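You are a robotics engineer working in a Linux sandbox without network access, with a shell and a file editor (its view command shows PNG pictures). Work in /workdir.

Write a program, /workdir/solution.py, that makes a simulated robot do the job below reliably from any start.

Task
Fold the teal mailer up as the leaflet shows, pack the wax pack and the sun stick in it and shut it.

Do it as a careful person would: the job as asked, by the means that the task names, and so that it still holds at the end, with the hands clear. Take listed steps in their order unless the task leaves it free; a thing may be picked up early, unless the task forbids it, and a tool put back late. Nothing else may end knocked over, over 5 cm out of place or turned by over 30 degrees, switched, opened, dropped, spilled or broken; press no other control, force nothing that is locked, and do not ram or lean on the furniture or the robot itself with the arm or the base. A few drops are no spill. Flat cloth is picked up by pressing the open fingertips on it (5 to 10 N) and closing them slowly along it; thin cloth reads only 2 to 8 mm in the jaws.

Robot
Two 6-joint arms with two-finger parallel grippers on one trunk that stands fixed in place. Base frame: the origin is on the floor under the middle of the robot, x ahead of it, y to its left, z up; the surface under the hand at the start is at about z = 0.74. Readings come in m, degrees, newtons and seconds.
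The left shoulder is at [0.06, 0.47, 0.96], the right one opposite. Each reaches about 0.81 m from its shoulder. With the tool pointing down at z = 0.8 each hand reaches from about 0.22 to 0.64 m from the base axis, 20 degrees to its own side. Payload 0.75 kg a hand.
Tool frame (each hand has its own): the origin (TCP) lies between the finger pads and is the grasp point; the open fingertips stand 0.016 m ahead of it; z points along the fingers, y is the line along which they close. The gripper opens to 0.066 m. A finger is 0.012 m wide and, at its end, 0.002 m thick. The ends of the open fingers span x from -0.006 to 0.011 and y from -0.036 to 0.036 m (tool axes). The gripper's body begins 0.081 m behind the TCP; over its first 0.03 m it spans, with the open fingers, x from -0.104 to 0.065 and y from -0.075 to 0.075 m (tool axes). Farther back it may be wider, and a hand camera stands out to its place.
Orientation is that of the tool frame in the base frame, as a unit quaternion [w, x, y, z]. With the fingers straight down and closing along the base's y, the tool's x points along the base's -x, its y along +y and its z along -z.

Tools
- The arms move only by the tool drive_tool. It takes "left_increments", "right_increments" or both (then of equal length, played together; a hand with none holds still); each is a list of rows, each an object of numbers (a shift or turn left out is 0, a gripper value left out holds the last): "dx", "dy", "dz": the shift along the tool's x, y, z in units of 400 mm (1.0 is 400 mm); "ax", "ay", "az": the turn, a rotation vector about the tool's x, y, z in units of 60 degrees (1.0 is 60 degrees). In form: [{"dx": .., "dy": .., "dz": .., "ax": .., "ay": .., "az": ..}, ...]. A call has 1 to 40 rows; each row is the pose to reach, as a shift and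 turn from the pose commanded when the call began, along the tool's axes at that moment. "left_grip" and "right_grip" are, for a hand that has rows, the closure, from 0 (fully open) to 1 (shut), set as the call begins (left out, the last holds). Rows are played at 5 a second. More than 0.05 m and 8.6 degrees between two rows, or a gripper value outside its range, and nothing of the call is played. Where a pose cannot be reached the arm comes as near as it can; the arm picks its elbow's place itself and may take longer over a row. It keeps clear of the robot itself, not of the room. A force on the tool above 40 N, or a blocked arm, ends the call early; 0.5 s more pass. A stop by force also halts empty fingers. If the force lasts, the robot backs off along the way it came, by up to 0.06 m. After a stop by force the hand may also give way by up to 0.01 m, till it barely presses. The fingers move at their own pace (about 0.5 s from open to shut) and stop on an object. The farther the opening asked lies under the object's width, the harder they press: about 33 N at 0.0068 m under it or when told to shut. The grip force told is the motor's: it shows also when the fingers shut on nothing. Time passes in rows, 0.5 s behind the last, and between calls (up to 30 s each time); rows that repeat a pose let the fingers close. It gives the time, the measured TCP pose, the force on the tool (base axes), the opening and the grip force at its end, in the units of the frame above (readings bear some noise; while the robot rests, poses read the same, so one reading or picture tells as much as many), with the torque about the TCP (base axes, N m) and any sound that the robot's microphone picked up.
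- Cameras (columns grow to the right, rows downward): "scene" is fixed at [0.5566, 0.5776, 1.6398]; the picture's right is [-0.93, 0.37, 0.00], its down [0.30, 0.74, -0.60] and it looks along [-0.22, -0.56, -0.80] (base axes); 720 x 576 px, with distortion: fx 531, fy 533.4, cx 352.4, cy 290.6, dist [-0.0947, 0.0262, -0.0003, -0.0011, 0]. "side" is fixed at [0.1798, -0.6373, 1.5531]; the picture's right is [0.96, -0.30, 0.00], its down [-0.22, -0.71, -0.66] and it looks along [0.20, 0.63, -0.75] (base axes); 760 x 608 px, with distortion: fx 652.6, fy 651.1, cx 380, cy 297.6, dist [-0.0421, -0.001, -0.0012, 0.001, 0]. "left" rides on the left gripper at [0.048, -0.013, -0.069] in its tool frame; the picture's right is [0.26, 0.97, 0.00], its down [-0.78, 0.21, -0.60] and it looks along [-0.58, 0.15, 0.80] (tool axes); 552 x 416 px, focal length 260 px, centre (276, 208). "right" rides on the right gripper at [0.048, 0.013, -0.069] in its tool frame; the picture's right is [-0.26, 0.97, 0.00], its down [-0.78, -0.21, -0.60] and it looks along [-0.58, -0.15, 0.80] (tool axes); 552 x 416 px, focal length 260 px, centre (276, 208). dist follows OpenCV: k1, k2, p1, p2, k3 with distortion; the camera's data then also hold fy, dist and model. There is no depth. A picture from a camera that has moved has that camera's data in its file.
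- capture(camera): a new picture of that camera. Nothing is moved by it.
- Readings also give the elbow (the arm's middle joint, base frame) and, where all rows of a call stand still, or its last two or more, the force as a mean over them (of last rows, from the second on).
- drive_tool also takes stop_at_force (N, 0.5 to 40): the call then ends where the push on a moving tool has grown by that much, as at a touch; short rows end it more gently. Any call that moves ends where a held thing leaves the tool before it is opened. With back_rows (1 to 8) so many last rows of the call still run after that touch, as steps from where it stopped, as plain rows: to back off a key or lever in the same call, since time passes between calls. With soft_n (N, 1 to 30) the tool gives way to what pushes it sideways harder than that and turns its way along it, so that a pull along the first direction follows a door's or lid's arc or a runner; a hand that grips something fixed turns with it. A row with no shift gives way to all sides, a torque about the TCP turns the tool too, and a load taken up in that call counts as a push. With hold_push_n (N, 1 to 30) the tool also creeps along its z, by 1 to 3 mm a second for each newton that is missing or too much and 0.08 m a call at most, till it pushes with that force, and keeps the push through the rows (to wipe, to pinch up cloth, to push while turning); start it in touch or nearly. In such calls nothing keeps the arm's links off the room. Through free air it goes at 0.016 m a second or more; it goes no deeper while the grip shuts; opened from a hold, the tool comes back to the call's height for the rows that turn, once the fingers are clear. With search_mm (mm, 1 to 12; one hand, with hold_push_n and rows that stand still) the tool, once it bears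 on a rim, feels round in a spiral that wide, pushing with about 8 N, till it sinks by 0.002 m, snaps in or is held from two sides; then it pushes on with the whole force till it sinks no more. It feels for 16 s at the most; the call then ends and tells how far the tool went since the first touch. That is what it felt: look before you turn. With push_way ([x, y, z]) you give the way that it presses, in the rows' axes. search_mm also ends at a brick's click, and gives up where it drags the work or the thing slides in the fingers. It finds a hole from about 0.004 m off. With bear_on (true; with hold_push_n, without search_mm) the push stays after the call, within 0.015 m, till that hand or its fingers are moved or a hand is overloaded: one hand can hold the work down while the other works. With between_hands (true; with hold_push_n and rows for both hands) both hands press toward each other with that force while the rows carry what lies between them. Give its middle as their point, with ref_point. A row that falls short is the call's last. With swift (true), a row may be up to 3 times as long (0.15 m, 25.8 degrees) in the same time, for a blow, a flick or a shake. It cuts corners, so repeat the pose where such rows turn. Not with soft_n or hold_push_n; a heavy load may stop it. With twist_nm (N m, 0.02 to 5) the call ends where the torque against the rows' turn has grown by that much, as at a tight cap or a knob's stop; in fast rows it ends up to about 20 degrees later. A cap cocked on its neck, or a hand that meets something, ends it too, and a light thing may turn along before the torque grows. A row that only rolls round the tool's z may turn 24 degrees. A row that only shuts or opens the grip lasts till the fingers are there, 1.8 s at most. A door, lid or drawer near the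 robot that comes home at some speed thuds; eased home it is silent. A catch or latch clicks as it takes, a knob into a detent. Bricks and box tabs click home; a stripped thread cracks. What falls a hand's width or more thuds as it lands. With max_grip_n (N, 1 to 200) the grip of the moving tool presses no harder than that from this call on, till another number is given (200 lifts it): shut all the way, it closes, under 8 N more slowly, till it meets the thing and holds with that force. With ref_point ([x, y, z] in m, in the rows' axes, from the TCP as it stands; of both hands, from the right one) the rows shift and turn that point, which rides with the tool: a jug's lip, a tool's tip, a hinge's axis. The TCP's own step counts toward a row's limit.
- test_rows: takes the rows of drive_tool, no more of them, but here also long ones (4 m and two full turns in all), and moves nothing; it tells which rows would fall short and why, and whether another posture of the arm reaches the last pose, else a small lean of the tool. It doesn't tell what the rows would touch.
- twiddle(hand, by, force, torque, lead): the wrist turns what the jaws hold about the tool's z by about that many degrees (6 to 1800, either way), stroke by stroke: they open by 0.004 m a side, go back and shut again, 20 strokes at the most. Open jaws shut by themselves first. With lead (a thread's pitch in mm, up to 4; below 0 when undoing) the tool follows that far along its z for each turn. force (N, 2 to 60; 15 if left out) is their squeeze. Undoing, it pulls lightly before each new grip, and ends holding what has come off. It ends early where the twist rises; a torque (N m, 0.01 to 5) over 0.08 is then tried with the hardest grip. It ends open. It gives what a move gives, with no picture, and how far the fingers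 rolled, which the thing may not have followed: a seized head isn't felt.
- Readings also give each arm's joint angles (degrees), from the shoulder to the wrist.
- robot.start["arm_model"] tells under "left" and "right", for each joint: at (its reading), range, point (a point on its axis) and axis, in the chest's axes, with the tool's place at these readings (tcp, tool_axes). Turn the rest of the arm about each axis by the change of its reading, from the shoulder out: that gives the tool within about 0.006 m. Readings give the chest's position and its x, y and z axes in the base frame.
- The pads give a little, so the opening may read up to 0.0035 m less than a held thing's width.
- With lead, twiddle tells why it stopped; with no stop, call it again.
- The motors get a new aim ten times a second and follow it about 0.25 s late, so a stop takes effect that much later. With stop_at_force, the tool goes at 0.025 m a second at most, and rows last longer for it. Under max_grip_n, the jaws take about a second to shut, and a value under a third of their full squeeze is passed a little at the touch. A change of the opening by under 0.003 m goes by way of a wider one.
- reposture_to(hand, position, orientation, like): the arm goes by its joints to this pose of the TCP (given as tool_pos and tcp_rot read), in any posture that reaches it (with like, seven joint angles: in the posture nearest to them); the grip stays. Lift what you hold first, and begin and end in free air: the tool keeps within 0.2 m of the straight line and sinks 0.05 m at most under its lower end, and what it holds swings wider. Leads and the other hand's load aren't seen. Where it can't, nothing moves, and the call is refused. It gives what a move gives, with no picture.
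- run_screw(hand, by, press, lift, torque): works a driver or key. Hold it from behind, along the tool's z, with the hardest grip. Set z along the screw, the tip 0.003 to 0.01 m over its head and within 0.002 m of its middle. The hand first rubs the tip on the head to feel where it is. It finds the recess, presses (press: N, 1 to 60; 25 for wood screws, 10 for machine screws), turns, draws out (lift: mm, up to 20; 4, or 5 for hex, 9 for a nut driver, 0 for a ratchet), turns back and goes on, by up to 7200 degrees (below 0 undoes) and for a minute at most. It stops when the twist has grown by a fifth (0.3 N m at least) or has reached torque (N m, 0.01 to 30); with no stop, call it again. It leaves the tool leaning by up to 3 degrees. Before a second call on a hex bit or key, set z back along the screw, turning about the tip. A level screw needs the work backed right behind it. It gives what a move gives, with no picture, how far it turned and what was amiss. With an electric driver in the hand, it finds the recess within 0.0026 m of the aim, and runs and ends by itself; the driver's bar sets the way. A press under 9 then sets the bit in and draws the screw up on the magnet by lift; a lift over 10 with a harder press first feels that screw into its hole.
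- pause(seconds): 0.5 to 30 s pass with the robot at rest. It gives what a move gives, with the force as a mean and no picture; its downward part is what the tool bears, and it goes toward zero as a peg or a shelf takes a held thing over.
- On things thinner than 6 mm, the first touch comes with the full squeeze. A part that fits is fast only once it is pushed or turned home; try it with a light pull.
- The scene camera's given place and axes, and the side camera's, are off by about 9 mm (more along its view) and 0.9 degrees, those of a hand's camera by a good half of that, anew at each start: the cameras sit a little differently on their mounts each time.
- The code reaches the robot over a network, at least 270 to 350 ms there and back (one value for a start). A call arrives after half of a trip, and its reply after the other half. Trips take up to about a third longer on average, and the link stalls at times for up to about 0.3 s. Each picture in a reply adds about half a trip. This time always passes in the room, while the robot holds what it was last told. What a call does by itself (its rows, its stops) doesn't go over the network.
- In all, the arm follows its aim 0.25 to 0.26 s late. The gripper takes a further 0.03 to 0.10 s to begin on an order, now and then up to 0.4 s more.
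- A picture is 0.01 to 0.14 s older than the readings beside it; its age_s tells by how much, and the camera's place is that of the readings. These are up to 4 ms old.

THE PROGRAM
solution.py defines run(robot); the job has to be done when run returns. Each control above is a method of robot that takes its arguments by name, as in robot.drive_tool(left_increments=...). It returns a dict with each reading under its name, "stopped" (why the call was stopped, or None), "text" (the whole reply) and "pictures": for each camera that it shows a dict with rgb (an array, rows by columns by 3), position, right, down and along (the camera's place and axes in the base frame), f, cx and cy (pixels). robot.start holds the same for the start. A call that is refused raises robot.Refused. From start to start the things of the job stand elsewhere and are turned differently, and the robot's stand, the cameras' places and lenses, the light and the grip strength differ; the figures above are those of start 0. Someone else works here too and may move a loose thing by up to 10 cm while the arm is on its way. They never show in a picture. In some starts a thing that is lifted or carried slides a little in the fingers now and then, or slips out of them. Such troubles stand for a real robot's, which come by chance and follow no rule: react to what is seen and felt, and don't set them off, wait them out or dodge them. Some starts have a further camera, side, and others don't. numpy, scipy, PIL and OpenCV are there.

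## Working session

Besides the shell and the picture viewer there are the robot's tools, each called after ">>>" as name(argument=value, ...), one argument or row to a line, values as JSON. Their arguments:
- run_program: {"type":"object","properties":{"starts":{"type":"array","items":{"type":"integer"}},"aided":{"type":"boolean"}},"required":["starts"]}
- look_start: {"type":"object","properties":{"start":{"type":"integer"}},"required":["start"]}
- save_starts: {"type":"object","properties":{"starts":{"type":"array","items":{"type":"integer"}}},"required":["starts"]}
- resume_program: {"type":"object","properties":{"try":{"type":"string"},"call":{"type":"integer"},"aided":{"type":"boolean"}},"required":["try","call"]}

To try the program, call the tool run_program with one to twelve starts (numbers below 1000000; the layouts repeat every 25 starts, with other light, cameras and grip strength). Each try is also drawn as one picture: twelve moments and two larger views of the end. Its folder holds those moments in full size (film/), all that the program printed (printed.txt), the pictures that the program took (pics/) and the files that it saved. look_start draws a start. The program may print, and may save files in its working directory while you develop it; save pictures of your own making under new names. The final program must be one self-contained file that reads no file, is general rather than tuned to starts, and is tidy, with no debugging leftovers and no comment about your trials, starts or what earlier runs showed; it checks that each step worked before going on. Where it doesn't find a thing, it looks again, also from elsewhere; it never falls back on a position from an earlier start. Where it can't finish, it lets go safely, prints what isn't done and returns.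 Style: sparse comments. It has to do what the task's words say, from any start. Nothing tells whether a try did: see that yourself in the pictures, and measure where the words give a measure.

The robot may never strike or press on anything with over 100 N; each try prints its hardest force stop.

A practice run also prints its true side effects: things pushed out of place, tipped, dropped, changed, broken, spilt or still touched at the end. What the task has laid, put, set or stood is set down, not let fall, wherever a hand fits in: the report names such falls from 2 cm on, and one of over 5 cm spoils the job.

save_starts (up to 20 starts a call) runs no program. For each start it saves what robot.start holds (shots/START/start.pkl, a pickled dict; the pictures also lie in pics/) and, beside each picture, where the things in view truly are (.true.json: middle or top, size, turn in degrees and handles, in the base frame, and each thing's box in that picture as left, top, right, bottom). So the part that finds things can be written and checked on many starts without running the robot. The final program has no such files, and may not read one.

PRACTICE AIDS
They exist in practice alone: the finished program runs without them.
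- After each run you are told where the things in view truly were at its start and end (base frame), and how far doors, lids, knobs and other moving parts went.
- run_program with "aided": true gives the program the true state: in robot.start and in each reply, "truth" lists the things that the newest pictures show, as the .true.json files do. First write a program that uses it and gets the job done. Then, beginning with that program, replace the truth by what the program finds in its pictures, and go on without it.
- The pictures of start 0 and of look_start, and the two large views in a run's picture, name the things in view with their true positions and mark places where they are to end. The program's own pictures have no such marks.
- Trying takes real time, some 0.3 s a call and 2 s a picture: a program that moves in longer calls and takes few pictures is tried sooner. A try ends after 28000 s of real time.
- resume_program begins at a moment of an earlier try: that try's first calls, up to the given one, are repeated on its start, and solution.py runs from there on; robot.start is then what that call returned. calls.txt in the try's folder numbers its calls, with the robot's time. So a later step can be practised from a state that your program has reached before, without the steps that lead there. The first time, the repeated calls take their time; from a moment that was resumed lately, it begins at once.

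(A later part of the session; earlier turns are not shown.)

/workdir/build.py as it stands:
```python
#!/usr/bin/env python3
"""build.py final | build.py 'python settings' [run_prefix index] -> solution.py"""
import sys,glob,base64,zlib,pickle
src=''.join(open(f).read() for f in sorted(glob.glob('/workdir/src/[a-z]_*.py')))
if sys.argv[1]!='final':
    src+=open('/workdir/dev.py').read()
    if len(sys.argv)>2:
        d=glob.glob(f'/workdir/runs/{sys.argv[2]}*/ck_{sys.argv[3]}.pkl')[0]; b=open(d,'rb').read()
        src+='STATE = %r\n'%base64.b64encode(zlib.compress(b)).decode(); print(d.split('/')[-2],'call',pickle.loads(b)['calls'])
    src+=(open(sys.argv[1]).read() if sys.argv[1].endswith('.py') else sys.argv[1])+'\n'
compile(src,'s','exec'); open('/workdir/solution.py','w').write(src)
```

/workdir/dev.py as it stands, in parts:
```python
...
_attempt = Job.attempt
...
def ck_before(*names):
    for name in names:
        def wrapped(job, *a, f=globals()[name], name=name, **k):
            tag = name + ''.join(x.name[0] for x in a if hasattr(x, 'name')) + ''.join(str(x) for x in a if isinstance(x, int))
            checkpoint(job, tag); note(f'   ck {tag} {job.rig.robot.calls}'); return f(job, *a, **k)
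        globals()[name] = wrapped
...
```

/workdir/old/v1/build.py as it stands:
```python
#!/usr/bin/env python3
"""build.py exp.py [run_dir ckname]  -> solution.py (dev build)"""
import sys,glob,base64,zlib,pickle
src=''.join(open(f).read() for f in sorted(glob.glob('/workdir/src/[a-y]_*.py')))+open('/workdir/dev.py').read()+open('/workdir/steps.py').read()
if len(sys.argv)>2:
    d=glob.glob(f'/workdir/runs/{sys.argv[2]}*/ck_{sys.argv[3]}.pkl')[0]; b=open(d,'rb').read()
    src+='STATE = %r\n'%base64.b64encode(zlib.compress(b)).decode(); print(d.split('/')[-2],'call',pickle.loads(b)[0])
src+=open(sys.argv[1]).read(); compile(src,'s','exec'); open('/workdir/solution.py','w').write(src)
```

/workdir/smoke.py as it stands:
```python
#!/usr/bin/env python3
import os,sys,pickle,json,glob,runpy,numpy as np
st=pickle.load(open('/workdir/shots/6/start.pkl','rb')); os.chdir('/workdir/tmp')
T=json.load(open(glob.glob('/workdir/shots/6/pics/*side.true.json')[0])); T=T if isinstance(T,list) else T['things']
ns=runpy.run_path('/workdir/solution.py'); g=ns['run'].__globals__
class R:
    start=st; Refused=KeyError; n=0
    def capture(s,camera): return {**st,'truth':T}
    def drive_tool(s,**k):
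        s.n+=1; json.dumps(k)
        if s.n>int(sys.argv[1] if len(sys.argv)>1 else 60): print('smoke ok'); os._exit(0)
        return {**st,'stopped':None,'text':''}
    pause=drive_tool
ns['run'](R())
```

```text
truly, at the start (base frame, m): teal mailer middle [0.435, -0.075, 0.741], turned 27.0 degrees; wax pack middle [0.614, 0.245, 0.75], turned -149.0 degrees; teal mailer inside top [0.433, -0.072, 0.743], turned 27.0 degrees; sun stick middle [0.434, -0.28, 0.749], turned 159.0 degrees; teal mailer left front ear middle [0.38, -0.192, 0.741], turned to -0.0 degrees (shut 90.0, open 0.0); teal mailer left wall top middle [0.301, -0.143, 0.741], turned to -0.0 degrees (shut 90.0, open 0.0); teal mailer left outer wall middle [0.332, -0.127, 0.741], turned to -0.0 degrees (shut 90.0, open 0.0); teal mailer left inner wall middle [0.271, -0.159, 0.741], turned to -0.0 degrees (shut 90.0, open 0.0); teal mailer front wall middle [0.471, -0.147, 0.741], turned to 0.0 degrees (shut 90.0, open 0.0); teal mailer left back ear middle [0.309, -0.051, 0.741], turned to 0.0 degrees (shut 90.0, open 0.0); teal mailer back wall middle [0.398, -0.003, 0.741], turned to -0.0 degrees (shut 90.0, open 0.0); teal mailer right front ear middle [0.561, -0.1, 0.741], turned to -0.0 degrees (shut 90.0, open 0.0); teal mailer left lid wing middle [0.278, 0.023, 0.741], turned to 0.0 degrees (shut 90.0, open 0.0); teal mailer right outer wall middle [0.537, -0.023, 0.741], turned to -0.0 degrees (shut 90.0, open 0.0); teal mailer lid middle [0.362, 0.067, 0.741], turned to -0.0 degrees (shut 90.0, open 0.0); teal mailer right back ear middle [0.489, 0.041, 0.741], turned to 0.0 degrees (shut 90.0, open 0.0)
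truly, at the end (base frame, m): teal mailer middle [0.356, -0.01, 0.742], turned -89.0 degrees; wax pack middle [0.433, 0.444, 0.75], turned -130.0 degrees; teal mailer inside top [0.36, -0.01, 0.743], turned -89.0 degrees; sun stick middle [0.432, -0.436, 0.749], turned 129.0 degrees; teal mailer left inner wall middle [0.352, 0.173, 0.742], turned to 0.0 degrees (shut 90.0, open 0.0); teal mailer right inner wall middle [0.36, -0.194, 0.742], turned to 0.1 degrees (shut 90.0, open 0.0); teal mailer right wall top middle [0.359, -0.16, 0.742], turned to -0.1 degrees (shut 90.0, open 0.0); teal mailer left wall top middle [0.353, 0.139, 0.742], turned to -0.0 degrees (shut 90.0, open 0.0); teal mailer right outer wall middle [0.359, -0.125, 0.742], turned to 0.1 degrees (shut 90.0, open 0.0); teal mailer left outer wall middle [0.354, 0.105, 0.742], turned to 0.0 degrees (shut 90.0, open 0.0); teal mailer right front ear middle [0.279, -0.113, 0.742], turned to 0.6 degrees (shut 90.0, open 0.0); teal mailer left back ear middle [0.433, 0.084, 0.759], turned to 54.3 degrees (shut 90.0, open 0.0); teal mailer left front ear middle [0.275, 0.089, 0.742], turned to 0.8 degrees (shut 90.0, open 0.0); teal mailer right back ear middle [0.437, -0.11, 0.742], turned to 0.5 degrees (shut 90.0, open 0.0); teal mailer left lid wing middle [0.513, 0.088, 0.742], turned to 0.1 degrees (shut 90.0, open 0.0); teal mailer right lid wing middle [0.517, -0.102, 0.742], turned to 0.5 degrees (shut 90.0, open 0.0)
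truly, parts that move: teal mailer left front ear turns from 90 (shut) to 0 (open) degrees: -0 at the start, -0 to 1.3 on the way, 0.8 at the end; teal mailer left wall top turns from 90 (shut) to 0 (open) degrees: -0 at the start, -0.2 to -0 on the way, -0 at the end; teal mailer left outer wall turns from 90 (shut) to 0 (open) degrees: -0 at the start, -0.1 to 0.2 on the way, 0 at the end; teal mailer left inner wall turns from 90 (shut) to 0 (open) degrees: -0 at the start, -0 to 0.2 on the way, 0 at the end; teal mailer front wall turns from 90 (shut) to 0 (open) degrees: 0 at the start, 0 to 0.2 on the way, 0.1 at the end; teal mailer left back ear turns from 90 (shut) to 0 (open) degrees: 0 at the start, 0 to 96 on the way, 54.3 at the end; teal mailer back wall turns from 90 (shut) to 0 (open) degrees: -0 at the start, -0.1 to 2.3 on the way, -0 at the end; teal mailer right front ear turns from 90 (shut) to 0 (open) degrees: -0 at the start, -0 to 0.8 on the way, 0.6 at the end
raising the back wall: the back wall stayed flat
raising the back wall: the back wall stayed flat
raising the back wall: the back wall stayed flat
raising the back wall: the back wall stayed flat
raising the back wall: the back wall stayed flat
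Not done: raising the back wall; raising the front wall; folding the left ears; folding the right ears; folding the right side; folding the left side; packing the sun stick; packing the wax pack; folding the wings and the tuck; shutting the lid

start 409: the program ran to its end; ended at 1535 s after 688 calls; force stops 0; side effects: none; picture: runs/075_start409/film.png
truly, at the start (base frame, m): teal mailer middle [0.384, 0.02, 0.741], turned -49.0 degrees; wax pack middle [0.47, 0.31, 0.75], turned 126.0 degrees; teal mailer inside top [0.388, 0.023, 0.743], turned -49.0 degrees; sun stick middle [0.416, -0.298, 0.749], turned 167.0 degrees; teal mailer left lid wing middle [0.444, 0.196, 0.741], turned to 0.0 degrees (shut 90.0, open 0.0); teal mailer left back ear middle [0.379, 0.149, 0.741], turned to 0.0 degrees (shut 90.0, open 0.0); teal mailer front wall middle [0.324, -0.032, 0.741], turned to 0.0 degrees (shut 90.0, open 0.0); teal mailer left wall top middle [0.287, 0.134, 0.741], turned to -0.0 degrees (shut 90.0, open 0.0); teal mailer left outer wall middle [0.31, 0.108, 0.741], turned to -0.0 degrees (shut 90.0, open 0.0); teal mailer left inner wall middle [0.265, 0.16, 0.741], turned to -0.0 degrees (shut 90.0, open 0.0); teal mailer lid middle [0.506, 0.124, 0.741], turned to -0.0 degrees (shut 90.0, open 0.0); teal mailer right front ear middle [0.39, -0.108, 0.741], turned to -0.0 degrees (shut 90.0, open 0.0); teal mailer back wall middle [0.446, 0.073, 0.741], turned to -0.0 degrees (shut 90.0, open 0.0); teal mailer tuck flap middle [0.563, 0.173, 0.741], turned to -0.0 degrees (shut 90.0, open 0.0); teal mailer left front ear middle [0.259, 0.046, 0.741], turned to -0.0 degrees (shut 90.0, open 0.0); teal mailer right outer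 wall middle [0.459, -0.067, 0.741], turned to -0.0 degrees (shut 90.0, open 0.0)
truly, at the end (base frame, m): teal mailer middle [0.411, -0.017, 0.741], turned -88.0 degrees; teal mailer left wall top middle [0.409, 0.063, 0.804], turned to 94.6 degrees (shut 90.0, open 0.0); teal mailer right wall top middle [0.414, -0.097, 0.804], turned to 94.6 degrees (shut 90.0, open 0.0); teal mailer left outer wall middle [0.409, 0.067, 0.773], turned to 89.6 degrees (shut 90.0, open 0.0); teal mailer right outer wall middle [0.414, -0.1, 0.773], turned to 89.6 degrees (shut 90.0, open 0.0); teal mailer right front ear middle [0.383, -0.098, 0.773], turned to 89.4 degrees (shut 90.0, open 0.0); teal mailer left front ear middle [0.379, 0.062, 0.773], turned to 89.4 degrees (shut 90.0, open 0.0); teal mailer left inner wall middle [0.409, 0.059, 0.773], turned to 84.8 degrees (shut 90.0, open 0.0); teal mailer left lid wing middle [0.411, 0.053, 0.779], turned to 95.0 degrees (shut 90.0, open 0.0); teal mailer right inner wall middle [0.414, -0.093, 0.773], turned to 84.8 degrees (shut 90.0, open 0.0); teal mailer right lid wing middle [0.415, -0.088, 0.779], turned to 92.6 degrees (shut 90.0, open 0.0); teal mailer lid middle [0.412, -0.017, 0.802], turned to 91.5 degrees (shut 90.0, open 0.0); teal mailer front wall middle [0.36, -0.018, 0.773], turned to 84.8 degrees (shut 90.0, open 0.0); teal mailer back wall middle [0.46, -0.016, 0.773], turned to 91.2 degrees (shut 90.0, open 0.0); leaflet middle [0.79, 0.153, 0.873], turned -101.0 degrees
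truly, parts that move: teal mailer left lid wing turns from 90 (shut) to 0 (open) degrees: 0 at the start, 0 to 172 on the way, 95 at the end; teal mailer left back ear turns from 90 (shut) to 0 (open) degrees: 0 at the start, -43.9 to 172 on the way, 89.4 at the end; teal mailer front wall turns from 90 (shut) to 0 (open) degrees: 0 at the start, 0 to 143.9 on the way, 84.8 at the end; teal mailer left wall top turns from 90 (shut) to 0 (open) degrees: -0 at the start, -0.1 to 99.2 on the way, 94.6 at the end; teal mailer left outer wall turns from 90 (shut) to 0 (open) degrees: -0 at the start, -3.6 to 90.6 on the way, 89.6 at the end; teal mailer left inner wall turns from 90 (shut) to 0 (open) degrees: -0 at the start, -0 to 108.9 on the way, 84.8 at the end; teal mailer lid turns from 90 (shut) to 0 (open) degrees: -0 at the start, -6 to 91.6 on the way, 91.5 at the end; teal mailer right front ear turns from 90 (shut) to 0 (open) degrees: -0 at the start, -16.2 to 164.3 on the way, 89.4 at the end
The mailer is folded, packed and shut.

start 410: the program ran to its end; ended at 1502 s after 640 calls; force stops 0; side effects: none; picture: runs/075_start410/film.png
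truly, at the start (base frame, m): teal mailer middle [0.383, 0.054, 0.741], turned 161.0 degrees; wax pack middle [0.406, 0.37, 0.75], turned 40.0 degrees; teal mailer inside top [0.382, 0.05, 0.743], turned 161.0 degrees; sun stick middle [0.439, -0.327, 0.749], turned -51.0 degrees; teal mailer lid middle [0.331, -0.097, 0.741], turned to -0.0 degrees (shut 90.0, open 0.0); teal mailer tuck flap middle [0.307, -0.168, 0.741], turned to -0.0 degrees (shut 90.0, open 0.0); teal mailer left lid wing middle [0.421, -0.127, 0.741], turned to 0.0 degrees (shut 90.0, open 0.0); teal mailer back wall middle [0.357, -0.022, 0.741], turned to -0.0 degrees (shut 90.0, open 0.0); teal mailer right lid wing middle [0.241, -0.066, 0.741], turned to 0.0 degrees (shut 90.0, open 0.0); teal mailer left back ear middle [0.453, -0.054, 0.741], turned to 0.0 degrees (shut 90.0, open 0.0); teal mailer right back ear middle [0.261, 0.012, 0.741], turned to 0.0 degrees (shut 90.0, open 0.0); teal mailer left outer wall middle [0.492, 0.016, 0.741], turned to -0.0 degrees (shut 90.0, open 0.0); teal mailer right front ear middle [0.313, 0.162, 0.741], turned to -0.0 degrees (shut 90.0, open 0.0); teal mailer right outer wall middle [0.274, 0.091, 0.741], turned to -0.0 degrees (shut 90.0, open 0.0); teal mailer left wall top middle [0.525, 0.005, 0.741], turned to -0.0 degrees (shut 90.0, open 0.0); teal mailer front wall middle [0.409, 0.13, 0.741], turned to 0.0 degrees (shut 90.0, open 0.0)
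truly, at the end (base frame, m): teal mailer middle [0.403, -0.015, 0.741], turned -86.0 degrees; teal mailer left wall top middle [0.398, 0.065, 0.805], turned to 86.3 degrees (shut 90.0, open 0.0); teal mailer right wall top middle [0.408, -0.095, 0.804], turned to 91.7 degrees (shut 90.0, open 0.0); teal mailer left outer wall middle [0.398, 0.068, 0.773], turned to 89.6 degrees (shut 90.0, open 0.0); teal mailer left inner wall middle [0.398, 0.061, 0.774], turned to 93.0 degrees (shut 90.0, open 0.0); teal mailer left lid wing middle [0.4, 0.055, 0.779], turned to 94.0 degrees (shut 90.0, open 0.0); teal mailer right outer wall middle [0.409, -0.098, 0.773], turned to 89.6 degrees (shut 90.0, open 0.0); teal mailer right inner wall middle [0.408, -0.091, 0.774], turned to 87.7 degrees (shut 90.0, open 0.0); teal mailer right lid wing middle [0.41, -0.087, 0.779], turned to 90.9 degrees (shut 90.0, open 0.0); teal mailer lid middle [0.403, -0.015, 0.802], turned to 91.5 degrees (shut 90.0, open 0.0); teal mailer back wall middle [0.451, -0.012, 0.773], turned to 91.2 degrees (shut 90.0, open 0.0); teal mailer front wall middle [0.353, -0.018, 0.773], turned to 88.3 degrees (shut 90.0, open 0.0); leaflet middle [0.756, 0.105, 0.873], turned -81.0 degrees
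truly, parts that move: teal mailer lid turns from 90 (shut) to 0 (open) degrees: -0 at the start, -4.6 to 91.6 on the way, 91.5 at the end; teal mailer tuck flap turns from 90 (shut) to 0 (open) degrees: -0 at the start, -0.6 to 117.7 on the way, 88.1 at the end; teal mailer left lid wing turns from 90 (shut) to 0 (open) degrees: 0 at the start, 0 to 172 on the way, 94 at the end; teal mailer back wall turns from 90 (shut) to 0 (open) degrees: -0 at the start, -0.1 to 91.2 on the way, 91.2 at the end; teal mailer right lid wing turns from 90 (shut) to 0 (open) degrees: 0 at the start, -0.6 to 172 on the way, 90.9 at the end; teal mailer left back ear turns from 90 (shut) to 0 (open) degrees: 0 at the start, -28.6 to 170.6 on the way, 89.4 at the end; teal mailer right back ear turns from 90 (shut) to 0 (open) degrees: 0 at the start, -28.7 to 170.8 on the way, 89.4 at the end; teal mailer left outer wall turns from 90 (shut) to 0 (open) degrees: -0 at the start, -3 to 90.7 on the way, 89.6 at the end
The mailer is folded, packed and shut.

start 411: the program ran to its end; ended at 1460 s after 678 calls; force stops 0; side effects: none; picture: runs/075_start411/film.png
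truly, at the start (base frame, m): teal mailer middle [0.347, -0.004, 0.741], turned -131.0 degrees; wax pack middle [0.392, 0.255, 0.75], turned 17.0 degrees; teal mailer inside top [0.35, -0.007, 0.743], turned -131.0 degrees; sun stick middle [0.348, -0.324, 0.749], turned -96.0 degrees; teal mailer left front ear middle [0.354, 0.124, 0.741], turned to -0.0 degrees (shut 90.0, open 0.0); teal mailer front wall middle [0.286, 0.048, 0.741], turned to 0.0 degrees (shut 90.0, open 0.0); teal mailer left outer wall middle [0.422, 0.083, 0.741], turned to -0.0 degrees (shut 90.0, open 0.0); teal mailer left wall top middle [0.445, 0.109, 0.741], turned to -0.0 degrees (shut 90.0, open 0.0); teal mailer left inner wall middle [0.467, 0.135, 0.741], turned to -0.0 degrees (shut 90.0, open 0.0); teal mailer right outer wall middle [0.272, -0.091, 0.741], turned to -0.0 degrees (shut 90.0, open 0.0); teal mailer right wall top middle [0.249, -0.118, 0.741], turned to -0.0 degrees (shut 90.0, open 0.0); teal mailer right inner wall middle [0.227, -0.143, 0.741], turned to -0.0 degrees (shut 90.0, open 0.0); teal mailer right back ear middle [0.341, -0.132, 0.741], turned to 0.0 degrees (shut 90.0, open 0.0); teal mailer right front ear middle [0.221, -0.029, 0.741], turned to -0.0 degrees (shut 90.0, open 0.0); teal mailer left back ear middle [0.473, 0.021, 0.741], turned to 0.0 degrees (shut 90.0, open 0.0); teal mailer back wall middle [0.408, -0.057, 0.741], turned to -0.0 degrees (shut 90.0, open 0.0)
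truly, at the end (base frame, m): teal mailer middle [0.386, -0.022, 0.742], turned -91.0 degrees; wax pack middle [0.436, 0.434, 0.75], turned 51.0 degrees; teal mailer inside top [0.39, -0.022, 0.743], turned -91.0 degrees; sun stick middle [0.433, -0.436, 0.749], turned -50.0 degrees; teal mailer right wall top middle [0.383, -0.143, 0.794], turned to 45.5 degrees (shut 90.0, open 0.0); teal mailer left inner wall middle [0.391, 0.162, 0.742], turned to 0.4 degrees (shut 90.0, open 0.0); teal mailer left wall top middle [0.39, 0.128, 0.742], turned to 0.5 degrees (shut 90.0, open 0.0); teal mailer right inner wall middle [0.384, -0.113, 0.806], turned to 67.1 degrees (shut 90.0, open 0.0); teal mailer right lid wing middle [0.454, -0.118, 0.849], turned to 0.8 degrees (shut 90.0, open 0.0); teal mailer left lid wing middle [0.459, 0.072, 0.849], turned to -0.2 degrees (shut 90.0, open 0.0); teal mailer right outer wall middle [0.384, -0.124, 0.766], turned to 51.8 degrees (shut 90.0, open 0.0); teal mailer left outer wall middle [0.389, 0.093, 0.742], turned to -0.1 degrees (shut 90.0, open 0.0); teal mailer right front ear middle [0.355, -0.101, 0.773], turned to 89.4 degrees (shut 90.0, open 0.0); teal mailer left front ear middle [0.358, 0.056, 0.773], turned to 97.3 degrees (shut 90.0, open 0.0); teal mailer right back ear middle [0.418, -0.104, 0.775], turned to 86.6 degrees (shut 90.0, open 0.0); teal mailer left back ear middle [0.422, 0.055, 0.775], turned to 97.1 degrees (shut 90.0, open 0.0)
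truly, parts that move: teal mailer left front ear turns from 90 (shut) to 0 (open) degrees: -0 at the start, -16.3 to 167 on the way, 97.3 at the end; teal mailer front wall turns from 90 (shut) to 0 (open) degrees: 0 at the start, 0 to 143.7 on the way, 86.1 at the end; teal mailer left outer wall turns from 90 (shut) to 0 (open) degrees: -0 at the start, -15.7 to 0.2 on the way, -0.1 at the end; teal mailer left wall top turns from 90 (shut) to 0 (open) degrees: -0 at the start, -0.1 to 10.1 on the way, 0.5 at the end; teal mailer left inner wall turns from 90 (shut) to 0 (open) degrees: -0 at the start, -0 to 2 on the way, 0.4 at the end; teal mailer right outer wall turns from 90 (shut) to 0 (open) degrees: -0 at the start, -0.1 to 91 on the way, 51.8 at the end; teal mailer right wall top turns from 90 (shut) to 0 (open) degrees: -0 at the start, -0 to 80.6 on the way, 45.5 at the end; teal mailer right inner wall turns from 90 (shut) to 0 (open) degrees: -0 at the start, -0 to 113.3 on the way, 67.1 at the end
Not done: folding the right side; folding the left side; packing the sun stick; packing the wax pack; folding the wings and the tuck; shutting the lid
```

```bash
cd /workdir && cat mm.py; ls runs/075_start408/pics | wc -l; ls runs/075_start411/pics | wc -l; sed -n '100,150p' runs/075_start408/calls.txt | cut -c1-120 | awk '{printf "%s | ", $0} END {print ""}' | cut -c1-1800
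```

```text
#!/usr/bin/env python3
"""mm.py run n [cols] [width] [pattern] [skip]: last n pictures; fixed-camera ones are cropped round the mailer."""
import sys,glob,json,cv2,numpy as np
run=sorted(glob.glob(f'/workdir/runs/{sys.argv[1]}*'))[-1]; a=sys.argv[2:]+[None]*5
n=int(a[0]); cols=int(a[1] or 4); W=int(a[2] or 400); pat=a[3] or ''; skip=int(a[4] or 0)
fs=[f for f in sorted(glob.glob(run+'/pics/*.png'),key=lambda f:int(f.split('/')[-1].split('_')[0])) if any(p in f.split('/')[-1] for p in pat.split(','))]; fs=fs[len(fs)-n-skip:len(fs)-skip] if len(fs)>=n+skip else fs
T=[]
for f in fs:
    im=cv2.imread(f); name=f.split('/')[-1][:-4]
    if 'scene' in name or 'side' in name:
        d=json.load(open(f[:-4]+'.json')); p=np.array([0.39,0,0.8])-d['position']; z=p@d['along']
        c=np.array([p@d['right'],p@d['down']])/z*d['f']+[d['cx'],d['cy']]; w=0.56/z*d['f']
        M=np.array([[W/w,0,W/2-c[0]*W/w],[0,W/w,W*3/8-c[1]*W/w]]); im=cv2.warpAffine(im,M,(W,W*3//4),flags=cv2.INTER_CUBIC)
    else: im=cv2.resize(im,(W,W*3//4),interpolation=cv2.INTER_AREA)
    im=np.uint8(255*(im/255.)**0.7); cv2.putText(im,name,(2,12),0,0.45,(0,255,255),1); T.append(im)
while len(T)%cols: T.append(T[0]*0)
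cv2.imwrite('/workdir/tmp/m.png',np.vstack([np.hstack(T[i:i+cols]) for i in range(0,len(T),cols)]))
258
418
100 213.3 s capture | 101 213.8 s capture | 102 217.4 s drive_tool | 103 218.8 s drive_tool | 104 221.0 s drive_tool | 105 223.5 s drive_tool | 106 228.2 s drive_tool | 107 230.8 s drive_tool | 108 233.0 s drive_tool | 109 233.3 s capture | 110 233.8 s capture | 111 234.3 s capture | 112 234.7 s capture | 113 238.2 s drive_tool | 114 239.7 s drive_tool | 115 241.9 s drive_tool | 116 244.4 s drive_tool | 117 248.5 s drive_tool | 118 250.9 s drive_tool | 119 253.2 s drive_tool | 120 253.5 s capture | 121 254.0 s capture | 122 254.5 s capture | 123 255.0 s capture | 124 258.4 s drive_tool | 125 259.6 s drive_tool | 126 262.2 s drive_tool | 127 264.7 s drive_tool | 128 267.0 s drive_tool | 129 269.5 s drive_tool | 130 271.7 s drive_tool | 131 272.0 s capture | 132 272.5 s capture | 133 273.0 s capture | 134 273.5 s capture | 135 276.6 s drive_tool | 136 281.6 s drive_tool | 137 283.1 s drive_tool | 138 283.4 s capture | 139 283.9 s capture | 140 284.4 s capture | 141 284.9 s capture | 142 290.3 s drive_tool | 143 292.2 s drive_tool | 144 294.9 s drive_tool | 145 295.9 s drive_tool | 146 296.9 s drive_tool | 147 298.0 s drive_tool | 148 299.1 s drive_tool | 149 301.8 s drive_tool | 150 305.2 s drive_tool | 
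```

View /workdir/runs/075_start411/film.png

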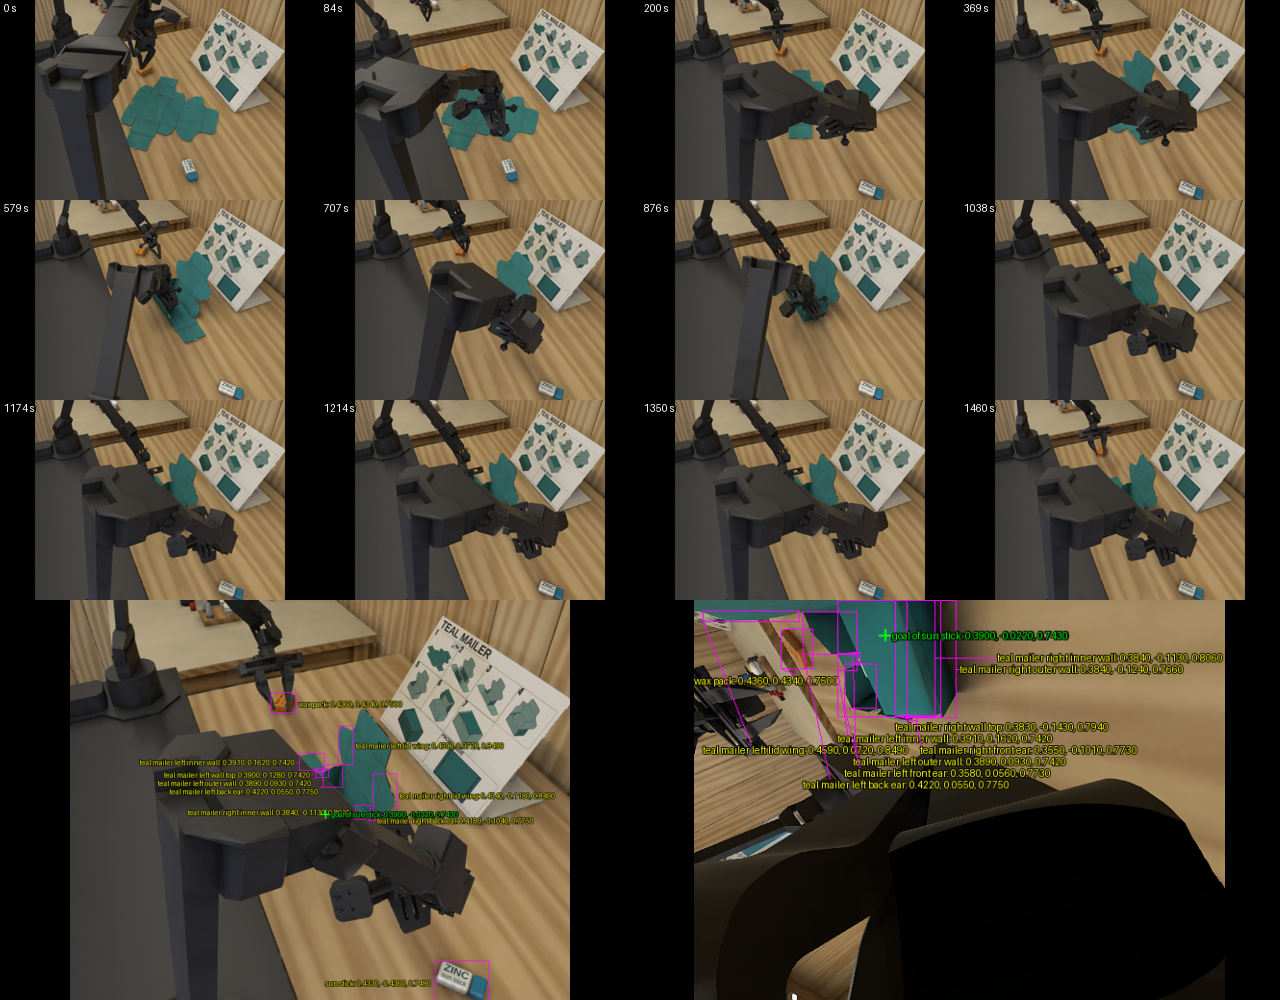

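```bash
cd /workdir && cat > x6.py <<'E'
WATCH=['lift_wall','roll_side','roll_again','latch_side','lift_side']; CAMS=['side']; STOP=9
ck_before('fold_side','lift_wall')
_attempt.__defaults__=(2,)
E
./build.py x6.py && python3 -u smoke.py 6
```

```text
smoke ok
```

>>> run_program(
  starts=[408,411,406],
  aided=true,
)

```text
start 408: the program ran to its end; ended at 1252 s after 621 calls; force stops 1, the hardest at 40 N; side effects: none; picture: runs/076_start408/film.png
truly, at the start (base frame, m): teal mailer middle [0.435, -0.075, 0.741], turned 27.0 degrees; wax pack middle [0.614, 0.245, 0.75], turned -149.0 degrees; teal mailer inside top [0.433, -0.072, 0.743], turned 27.0 degrees; sun stick middle [0.434, -0.28, 0.749], turned 159.0 degrees; teal mailer left front ear middle [0.38, -0.192, 0.741], turned to -0.0 degrees (shut 90.0, open 0.0); teal mailer left wall top middle [0.301, -0.143, 0.741], turned to -0.0 degrees (shut 90.0, open 0.0); teal mailer left outer wall middle [0.332, -0.127, 0.741], turned to -0.0 degrees (shut 90.0, open 0.0); teal mailer left inner wall middle [0.271, -0.159, 0.741], turned to -0.0 degrees (shut 90.0, open 0.0); teal mailer front wall middle [0.471, -0.147, 0.741], turned to 0.0 degrees (shut 90.0, open 0.0); teal mailer left back ear middle [0.309, -0.051, 0.741], turned to 0.0 degrees (shut 90.0, open 0.0); teal mailer back wall middle [0.398, -0.003, 0.741], turned to -0.0 degrees (shut 90.0, open 0.0); teal mailer right front ear middle [0.561, -0.1, 0.741], turned to -0.0 degrees (shut 90.0, open 0.0); teal mailer left lid wing middle [0.278, 0.023, 0.741], turned to 0.0 degrees (shut 90.0, open 0.0); teal mailer right outer wall middle [0.537, -0.023, 0.741], turned to -0.0 degrees (shut 90.0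, open 0.0); teal mailer lid middle [0.362, 0.067, 0.741], turned to -0.0 degrees (shut 90.0, open 0.0); teal mailer right back ear middle [0.489, 0.041, 0.741], turned to 0.0 degrees (shut 90.0, open 0.0)
truly, at the end (base frame, m): teal mailer middle [0.382, 0.0, 0.741], turned -94.0 degrees; wax pack middle [0.435, 0.444, 0.75], turned -131.0 degrees; teal mailer inside top [0.386, 0.0, 0.743], turned -94.0 degrees; sun stick middle [0.432, -0.436, 0.749], turned 130.0 degrees; teal mailer right lid wing middle [0.427, -0.098, 0.851], turned to -0.5 degrees (shut 90.0, open 0.0); teal mailer left lid wing middle [0.441, 0.091, 0.851], turned to 0.4 degrees (shut 90.0, open 0.0); teal mailer right wall top middle [0.376, -0.08, 0.805], turned to 84.7 degrees (shut 90.0, open 0.0); teal mailer left wall top middle [0.388, 0.08, 0.804], turned to 92.4 degrees (shut 90.0, open 0.0); teal mailer right outer wall middle [0.375, -0.083, 0.773], turned to 89.6 degrees (shut 90.0, open 0.0); teal mailer left outer wall middle [0.388, 0.084, 0.773], turned to 89.5 degrees (shut 90.0, open 0.0); teal mailer right front ear middle [0.348, -0.077, 0.772], turned to 89.4 degrees (shut 90.0, open 0.0); teal mailer right inner wall middle [0.376, -0.076, 0.774], turned to 94.7 degrees (shut 90.0, open 0.0); teal mailer right back ear middle [0.404, -0.082, 0.772], turned to 89.4 degrees (shut 90.0, open 0.0); teal mailer lid middle [0.434, -0.004, 0.852], turned to 1.2 degrees (shut 90.0, open 0.0); teal mailer tuck flap middle [0.435, -0.004, 0.927], turned to 0.3 degrees (shut 90.0, open 0.0); teal mailer front wall middle [0.332, 0.004, 0.773], turned to 88.9 degrees (shut 90.0, open 0.0)
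truly, parts that move: teal mailer left front ear turns from 90 (shut) to 0 (open) degrees: -0 at the start, -10.5 to 155.1 on the way, 89.4 at the end; teal mailer left wall top turns from 90 (shut) to 0 (open) degrees: -0 at the start, -0 to 99.5 on the way, 92.4 at the end; teal mailer left outer wall turns from 90 (shut) to 0 (open) degrees: -0 at the start, -2.3 to 90.6 on the way, 89.5 at the end; teal mailer left inner wall turns from 90 (shut) to 0 (open) degrees: -0 at the start, -0 to 108.9 on the way, 87 at the end; teal mailer front wall turns from 90 (shut) to 0 (open) degrees: 0 at the start, 0 to 140.9 on the way, 88.9 at the end; teal mailer left back ear turns from 90 (shut) to 0 (open) degrees: 0 at the start, -33.3 to 172 on the way, 89.9 at the end; teal mailer back wall turns from 90 (shut) to 0 (open) degrees: -0 at the start, -0.1 to 87.8 on the way, 87.7 at the end; teal mailer right front ear turns from 90 (shut) to 0 (open) degrees: -0 at the start, -9 to 159.6 on the way, 89.4 at the end
   [127] STOP prise_up:1185 stopped in row 9 (left hand): the force on the tool passed its limit at 40 N (the readings are from after the stop); the commanded pose is now the mea
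[127] raising the back wall: a move was stopped: stopped in row 9 (left hand): the force on the tool passed its limit at 40 N (the readings are from after the stop); the commanded pose is now the measured one
[411] folding the right side: the side flap stayed down
calls 621 clock 1251.6 F=88 B=86 Lid=2 Tk=1 lo=91 lt=80 li=100 lfe=89 lbe=106 lw=1 ro=90 rt=84 ri=95 rfe=90 rbe=89 rw=-1

start 411: the program ran to its end; ended at 397 s after 178 calls; force stops 0; side effects: none; picture: runs/076_start411/film.png
truly, at the start (base frame, m): teal mailer middle [0.347, -0.004, 0.741], turned -131.0 degrees; wax pack middle [0.392, 0.255, 0.75], turned 17.0 degrees; teal mailer inside top [0.35, -0.007, 0.743], turned -131.0 degrees; sun stick middle [0.348, -0.324, 0.749], turned -96.0 degrees; teal mailer left front ear middle [0.354, 0.124, 0.741], turned to -0.0 degrees (shut 90.0, open 0.0); teal mailer front wall middle [0.286, 0.048, 0.741], turned to 0.0 degrees (shut 90.0, open 0.0); teal mailer left outer wall middle [0.422, 0.083, 0.741], turned to -0.0 degrees (shut 90.0, open 0.0); teal mailer left wall top middle [0.445, 0.109, 0.741], turned to -0.0 degrees (shut 90.0, open 0.0); teal mailer left inner wall middle [0.467, 0.135, 0.741], turned to -0.0 degrees (shut 90.0, open 0.0); teal mailer right outer wall middle [0.272, -0.091, 0.741], turned to -0.0 degrees (shut 90.0, open 0.0); teal mailer right wall top middle [0.249, -0.118, 0.741], turned to -0.0 degrees (shut 90.0, open 0.0); teal mailer right inner wall middle [0.227, -0.143, 0.741], turned to -0.0 degrees (shut 90.0, open 0.0); teal mailer right back ear middle [0.341, -0.132, 0.741], turned to 0.0 degrees (shut 90.0, open 0.0); teal mailer right front ear middle [0.221, -0.029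, 0.741], turned to -0.0 degrees (shut 90.0, open 0.0); teal mailer left back ear middle [0.473, 0.021, 0.741], turned to 0.0 degrees (shut 90.0, open 0.0); teal mailer back wall middle [0.408, -0.057, 0.741], turned to -0.0 degrees (shut 90.0, open 0.0)
truly, at the end (base frame, m): teal mailer middle [0.361, 0.002, 0.742], turned -96.0 degrees; wax pack middle [0.436, 0.433, 0.75], turned 50.0 degrees; teal mailer inside top [0.365, 0.002, 0.743], turned -96.0 degrees; sun stick middle [0.435, -0.436, 0.749], turned -51.0 degrees; teal mailer left inner wall middle [0.381, 0.185, 0.742], turned to 0.2 degrees (shut 90.0, open 0.0); teal mailer right inner wall middle [0.341, -0.18, 0.742], turned to -0.0 degrees (shut 90.0, open 0.0); teal mailer left wall top middle [0.377, 0.151, 0.742], turned to 0.0 degrees (shut 90.0, open 0.0); teal mailer right wall top middle [0.345, -0.147, 0.742], turned to 1.2 degrees (shut 90.0, open 0.0); teal mailer left outer wall middle [0.373, 0.117, 0.742], turned to 0.1 degrees (shut 90.0, open 0.0); teal mailer right outer wall middle [0.349, -0.112, 0.742], turned to -0.0 degrees (shut 90.0, open 0.0); teal mailer left front ear middle [0.293, 0.112, 0.742], turned to 0.2 degrees (shut 90.0, open 0.0); teal mailer right back ear middle [0.427, -0.107, 0.751], turned to 0.3 degrees (shut 90.0, open 0.0); teal mailer left back ear middle [0.444, 0.091, 0.764], turned to 39.0 degrees (shut 90.0, open 0.0); teal mailer right front ear middle [0.271, -0.09, 0.742], turned to 1.3 degrees (shut 90.0, open 0.0); teal mailer right lid wing middle [0.504, -0.108, 0.775], turned to 0.1 degrees (shut 90.0, open 0.0); teal mailer left lid wing middle [0.524, 0.08, 0.775], turned to 0.7 degrees (shut 90.0, open 0.0)
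truly, parts that move: teal mailer left front ear turns from 90 (shut) to 0 (open) degrees: -0 at the start, -0 to 0.2 on the way, 0.2 at the end; teal mailer front wall turns from 90 (shut) to 0 (open) degrees: 0 at the start, 0 to 0.9 on the way, 0.5 at the end; teal mailer left outer wall turns from 90 (shut) to 0 (open) degrees: -0 at the start, -0.1 to 0.4 on the way, 0.1 at the end; teal mailer left wall top turns from 90 (shut) to 0 (open) degrees: -0 at the start, -0.2 to 0.1 on the way, 0 at the end; teal mailer left inner wall turns from 90 (shut) to 0 (open) degrees: -0 at the start, -0 to 0.3 on the way, 0.2 at the end; teal mailer right outer wall turns from 90 (shut) to 0 (open) degrees: -0 at the start, -0.2 to 0.7 on the way, -0 at the end; teal mailer right wall top turns from 90 (shut) to 0 (open) degrees: -0 at the start, -0 to 2 on the way, 1.2 at the end; teal mailer right inner wall turns from 90 (shut) to 0 (open) degrees: -0 at the start, -0 to -0 on the way, -0 at the end
[178] Not done: raising the back wall; raising the front wall; folding the left ears; folding the right ears; folding the right side; folding the left side; packing the sun stick; packing the wax pack; folding the wings and the tuck; shutting the lid
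calls 178 clock 395.1 F=0 B=20 Lid=-1 Tk=1 lo=1 lt=1 li=-2 lfe=1 lbe=38 lw=1 ro=1 rt=-1 ri=1 rfe=1 rbe=1 rw=0

start 406: the program ran to its end; ended at 1600 s after 606 calls; force stops 0; side effects: none; picture: runs/076_start406/film.png
truly, at the start (base frame, m): teal mailer middle [0.37, 0.003, 0.741], turned -113.0 degrees; wax pack middle [0.418, 0.376, 0.75], turned -17.0 degrees; teal mailer inside top [0.373, 0.001, 0.743], turned -113.0 degrees; sun stick middle [0.482, -0.311, 0.749], turned -20.0 degrees; teal mailer right back ear middle [0.403, -0.121, 0.741], turned to 0.0 degrees (shut 90.0, open 0.0); teal mailer right outer wall middle [0.325, -0.103, 0.741], turned to -0.0 degrees (shut 90.0, open 0.0); teal mailer right wall top middle [0.312, -0.135, 0.741], turned to -0.0 degrees (shut 90.0, open 0.0); teal mailer right lid wing middle [0.479, -0.147, 0.741], turned to 0.0 degrees (shut 90.0, open 0.0); teal mailer right inner wall middle [0.298, -0.167, 0.741], turned to -0.0 degrees (shut 90.0, open 0.0); teal mailer back wall middle [0.444, -0.029, 0.741], turned to -0.0 degrees (shut 90.0, open 0.0); teal mailer lid middle [0.517, -0.059, 0.741], turned to -0.0 degrees (shut 90.0, open 0.0); teal mailer right front ear middle [0.258, -0.06, 0.741], turned to -0.0 degrees (shut 90.0, open 0.0); teal mailer tuck flap middle [0.586, -0.088, 0.741], turned to -0.0 degrees (shut 90.0, open 0.0); teal mailer front wall middle [0.296, 0.034, 0.741], turned to 0.0 degrees (shut 90.0, open 0.0); teal mailer left back ear middle [0.482, 0.065, 0.741], turned to 0.0 degrees (shut 90.0, open 0.0); teal mailer left lid wing middle [0.553, 0.028, 0.741], turned to 0.0 degrees (shut 90.0, open 0.0)
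truly, at the end (base frame, m): teal mailer middle [0.393, 0.001, 0.742], turned -94.0 degrees; wax pack middle [0.439, 0.433, 0.75], turned -130.0 degrees; sun stick middle [0.441, -0.435, 0.749], turned -50.0 degrees; teal mailer right lid wing middle [0.441, -0.098, 0.851], turned to -0.5 degrees (shut 90.0, open 0.0); teal mailer right wall top middle [0.387, -0.079, 0.805], turned to 89.7 degrees (shut 90.0, open 0.0); teal mailer left lid wing middle [0.455, 0.091, 0.851], turned to 0.5 degrees (shut 90.0, open 0.0); teal mailer left wall top middle [0.4, 0.081, 0.804], turned to 94.9 degrees (shut 90.0, open 0.0); teal mailer right outer wall middle [0.387, -0.083, 0.773], turned to 89.5 degrees (shut 90.0, open 0.0); teal mailer right front ear middle [0.359, -0.077, 0.772], turned to 89.4 degrees (shut 90.0, open 0.0); teal mailer right inner wall middle [0.388, -0.076, 0.774], turned to 89.6 degrees (shut 90.0, open 0.0); teal mailer right back ear middle [0.416, -0.081, 0.773], turned to 89.4 degrees (shut 90.0, open 0.0); teal mailer left outer wall middle [0.4, 0.084, 0.773], turned to 89.6 degrees (shut 90.0, open 0.0); teal mailer lid middle [0.448, -0.003, 0.852], turned to -0.3 degrees (shut 90.0, open 0.0); teal mailer tuck flap middle [0.452, -0.004, 0.927], turned to -0.0 degrees (shut 90.0, open 0.0); teal mailer front wall middle [0.344, 0.004, 0.773], turned to 88.4 degrees (shut 90.0, open 0.0); teal mailer back wall middle [0.444, -0.003, 0.773], turned to 87.2 degrees (shut 90.0, open 0.0)
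truly, parts that move: teal mailer right back ear turns from 90 (shut) to 0 (open) degrees: 0 at the start, -30.5 to 171.2 on the way, 89.4 at the end; teal mailer right outer wall turns from 90 (shut) to 0 (open) degrees: -0 at the start, -0.2 to 90.6 on the way, 89.5 at the end; teal mailer right wall top turns from 90 (shut) to 0 (open) degrees: -0 at the start, -0 to 99.1 on the way, 89.7 at the end; teal mailer right lid wing turns from 90 (shut) to 0 (open) degrees: 0 at the start, -0.9 to 0.2 on the way, -0.5 at the end; teal mailer right inner wall turns from 90 (shut) to 0 (open) degrees: -0 at the start, -0.1 to 108.5 on the way, 89.6 at the end; teal mailer back wall turns from 90 (shut) to 0 (open) degrees: -0 at the start, -0.1 to 135.6 on the way, 87.2 at the end; teal mailer lid turns from 90 (shut) to 0 (open) degrees: -0 at the start, -5 to 11.9 on the way, -0.3 at the end; teal mailer right front ear turns from 90 (shut) to 0 (open) degrees: -0 at the start, -6.7 to 99.6 on the way, 89.4 at the end
[513] folding the left side: the side flap stayed down
calls 606 clock 1600.0 F=91 B=88 Lid=-0 Tk=0 lo=90 lt=80 li=100 lfe=89 lbe=108 lw=1 ro=91 rt=90 ri=89 rfe=89 rbe=89 rw=-0
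```

```bash
cd /workdir; cp old/final_a.py solution.py; for s in 408 411; do echo $s; sed -n '/== 3/,/== 4/p' runs/076_start$s/full.txt | cut -c1-175 | grep -v "sun stick\|wax pack" | sed 's/  */ /g' | head -34; done
```

```text
408
== 3 raising the back wall (call 77, 153 s)
[90] stroke:1161 | 408 -68 48 || err 4.9 -2.7 -0.3 
[101] stroke:1161 | 407 -50 34 || err 4.9 -1.8 -0.1 
[112] stroke:1161 | 360 -12 4 || err 5.5 2.1 0.1 
[119] raise_wall:1262 | 360 -12 4 || err 5.0 2.2 0.1 
 ck lift_walll1 119
 [127] STOP prise_up:1185 stopped in row 9 (left hand): the force on the tool passed its limit at 40 N (the readings are from after the stop); the commanded pose is now the 
[127] raising the back wall: a move was stopped: stopped in row 9 (left hand): the force on the tool passed its limit at 40 N (the readings are from after the stop); the comma
[139] attempt:1028 | 358 -11 4 || err 5.7 1.8 -0.2 
[146] raise_wall:1262 | 358 -11 4 || err 5.4 1.8 -0.2 
 ck lift_walll1 146
[160] lift_wall:1209 | 358 -11 4 || err 5.5 2.0 -0.3 
[169] lift_wall:1209 lbe=14 | 358 -11 4 || err 5.6 2.0 -0.3 
 [170] lift_wall:1214 r tip [72.3 40.6 15.3] miss [-2.6 0.5 -4.7] f [ 8. -5. -7.] w 0.1 | 358 -11 4/0
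 [178] lift_wall:1217 l tip [ 90.1 117.7 30.3] miss [ 0.1 1.2 -0.6] f [ 6. -5. -7.] w 65.8 | 358 -11 4/0
 [180] lift_wall:1218 l tip [94.8 68.9 29. ] miss [-1.2 2.3 -1.5] f [-7. 6. 4.] w 65.8 lbe=24 | 358 -11 4/0
 [182] lift_wall:1219 l tip [74.7 67.2 65. ] miss [ 8.3 11.4 -8.8] f [ 13. -3. -11.] w 65.8 lbe=31 B=56 | 358 -11 3/0
 [184] lift_wall:1220 l tip [ 93. 133.5 42.6] miss [-1.2 0.4 1.2] f [ 7. -4. -7.] w 65.8 lbe=16 B=23 | 358 -11 3/0
[189] lift_wall:1221 | 358 -11 3 || err 6.0 0.7 0.5 
 [190] lift_wall:1222 r tip [-24.2 14.1 17.6] miss [ 0.2 0.4 -2.4] f [ 6. -6. -5.] w 0.1 | 358 -11 3/0
[206] raise_wall:1271 B=84 Lid=6 lbe=-14 rbe=-16 | 358 -12 3 || err 5.9 0.8 0.6 
== 4 raising the front wall (call 206, 417 s)
411
== 3 raising the back wall (call 73, 143 s)
[86] stroke:1161 | 365 4 -7 || err 2.7 0.4 0.2 
[93] raise_wall:1262 | 365 4 -7 || err 2.1 0.6 0.2 
 ck lift_walll1 93
[107] lift_wall:1209 lbe=8 | 365 4 -7 || err 2.8 0.3 0.3 rbe+77
[119] lift_wall:1209 lbe=32 | 365 4 -7 || err 2.9 0.1 0.3 rbe+77
 [120] lift_wall:1214 r tip [67. 37. 16.2] miss [-7.1 -2.7 -3.8] f [ 5. -6. -7.] w 0.0 | 365 4 -7/0
 [128] lift_wall:1217 l tip [ 88.1 116. 29.9] miss [-1.9 -0.5 -1.1] f [ 7. -3. -6.] w 65.9 | 365 3 -7/0
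 [130] lift_wall:1218 l tip [94.7 66.1 29. ] miss [-1.3 -0.4 -1.5] f [-9. 5. 5.] w 65.9 | 365 3 -7/0
 [132] lift_wall:1219 l tip [75.2 67.4 62.2] miss [ 8.9 11.6 -11.6] f [ 14. -0. -11.] w 65.9 lbe=44 B=52 | 364 4 -6/0
 [134] lift_wall:1220 l tip [ 93.8 132.1 38.2] miss [-0.3 -1. -3.1] f [11. -3. -6.] w 65.9 lbe=32 B=20 | 365 3 -7/0
[139] lift_wall:1221 | 365 3 -7 || err 2.2 0.7 0.4 
 [140] lift_wall:1222 r tip [-25.5 13.4 16.9] miss [-2. -1.2 -3.1] f [ 5. -7. -5.] w 0.0 | 366 3 -7/10
[156] raise_wall:1271 lbe=38 | 361 2 -6 || err 2.3 0.3 -0.2 
[163] raise_wall:1262 | 361 2 -6 || err 1.7 0.6 -0.2 
[178] raise_wall:1271 | 361 2 -6 || err 2.1 1.1 -0.0 
[178] Not done: raising the back wall; raising the front wall; folding the left ears; folding the right ears; folding the right side; folding the left side; packing the sun st
calls 178 clock 395.1 F=0 B=20 Lid=-1 Tk=1 lo=1 lt=1 li=-2 lfe=1 lbe=38 lw=1 ro=1 rt=-1 ri=1 rfe=1 rbe=1 rw=0
```

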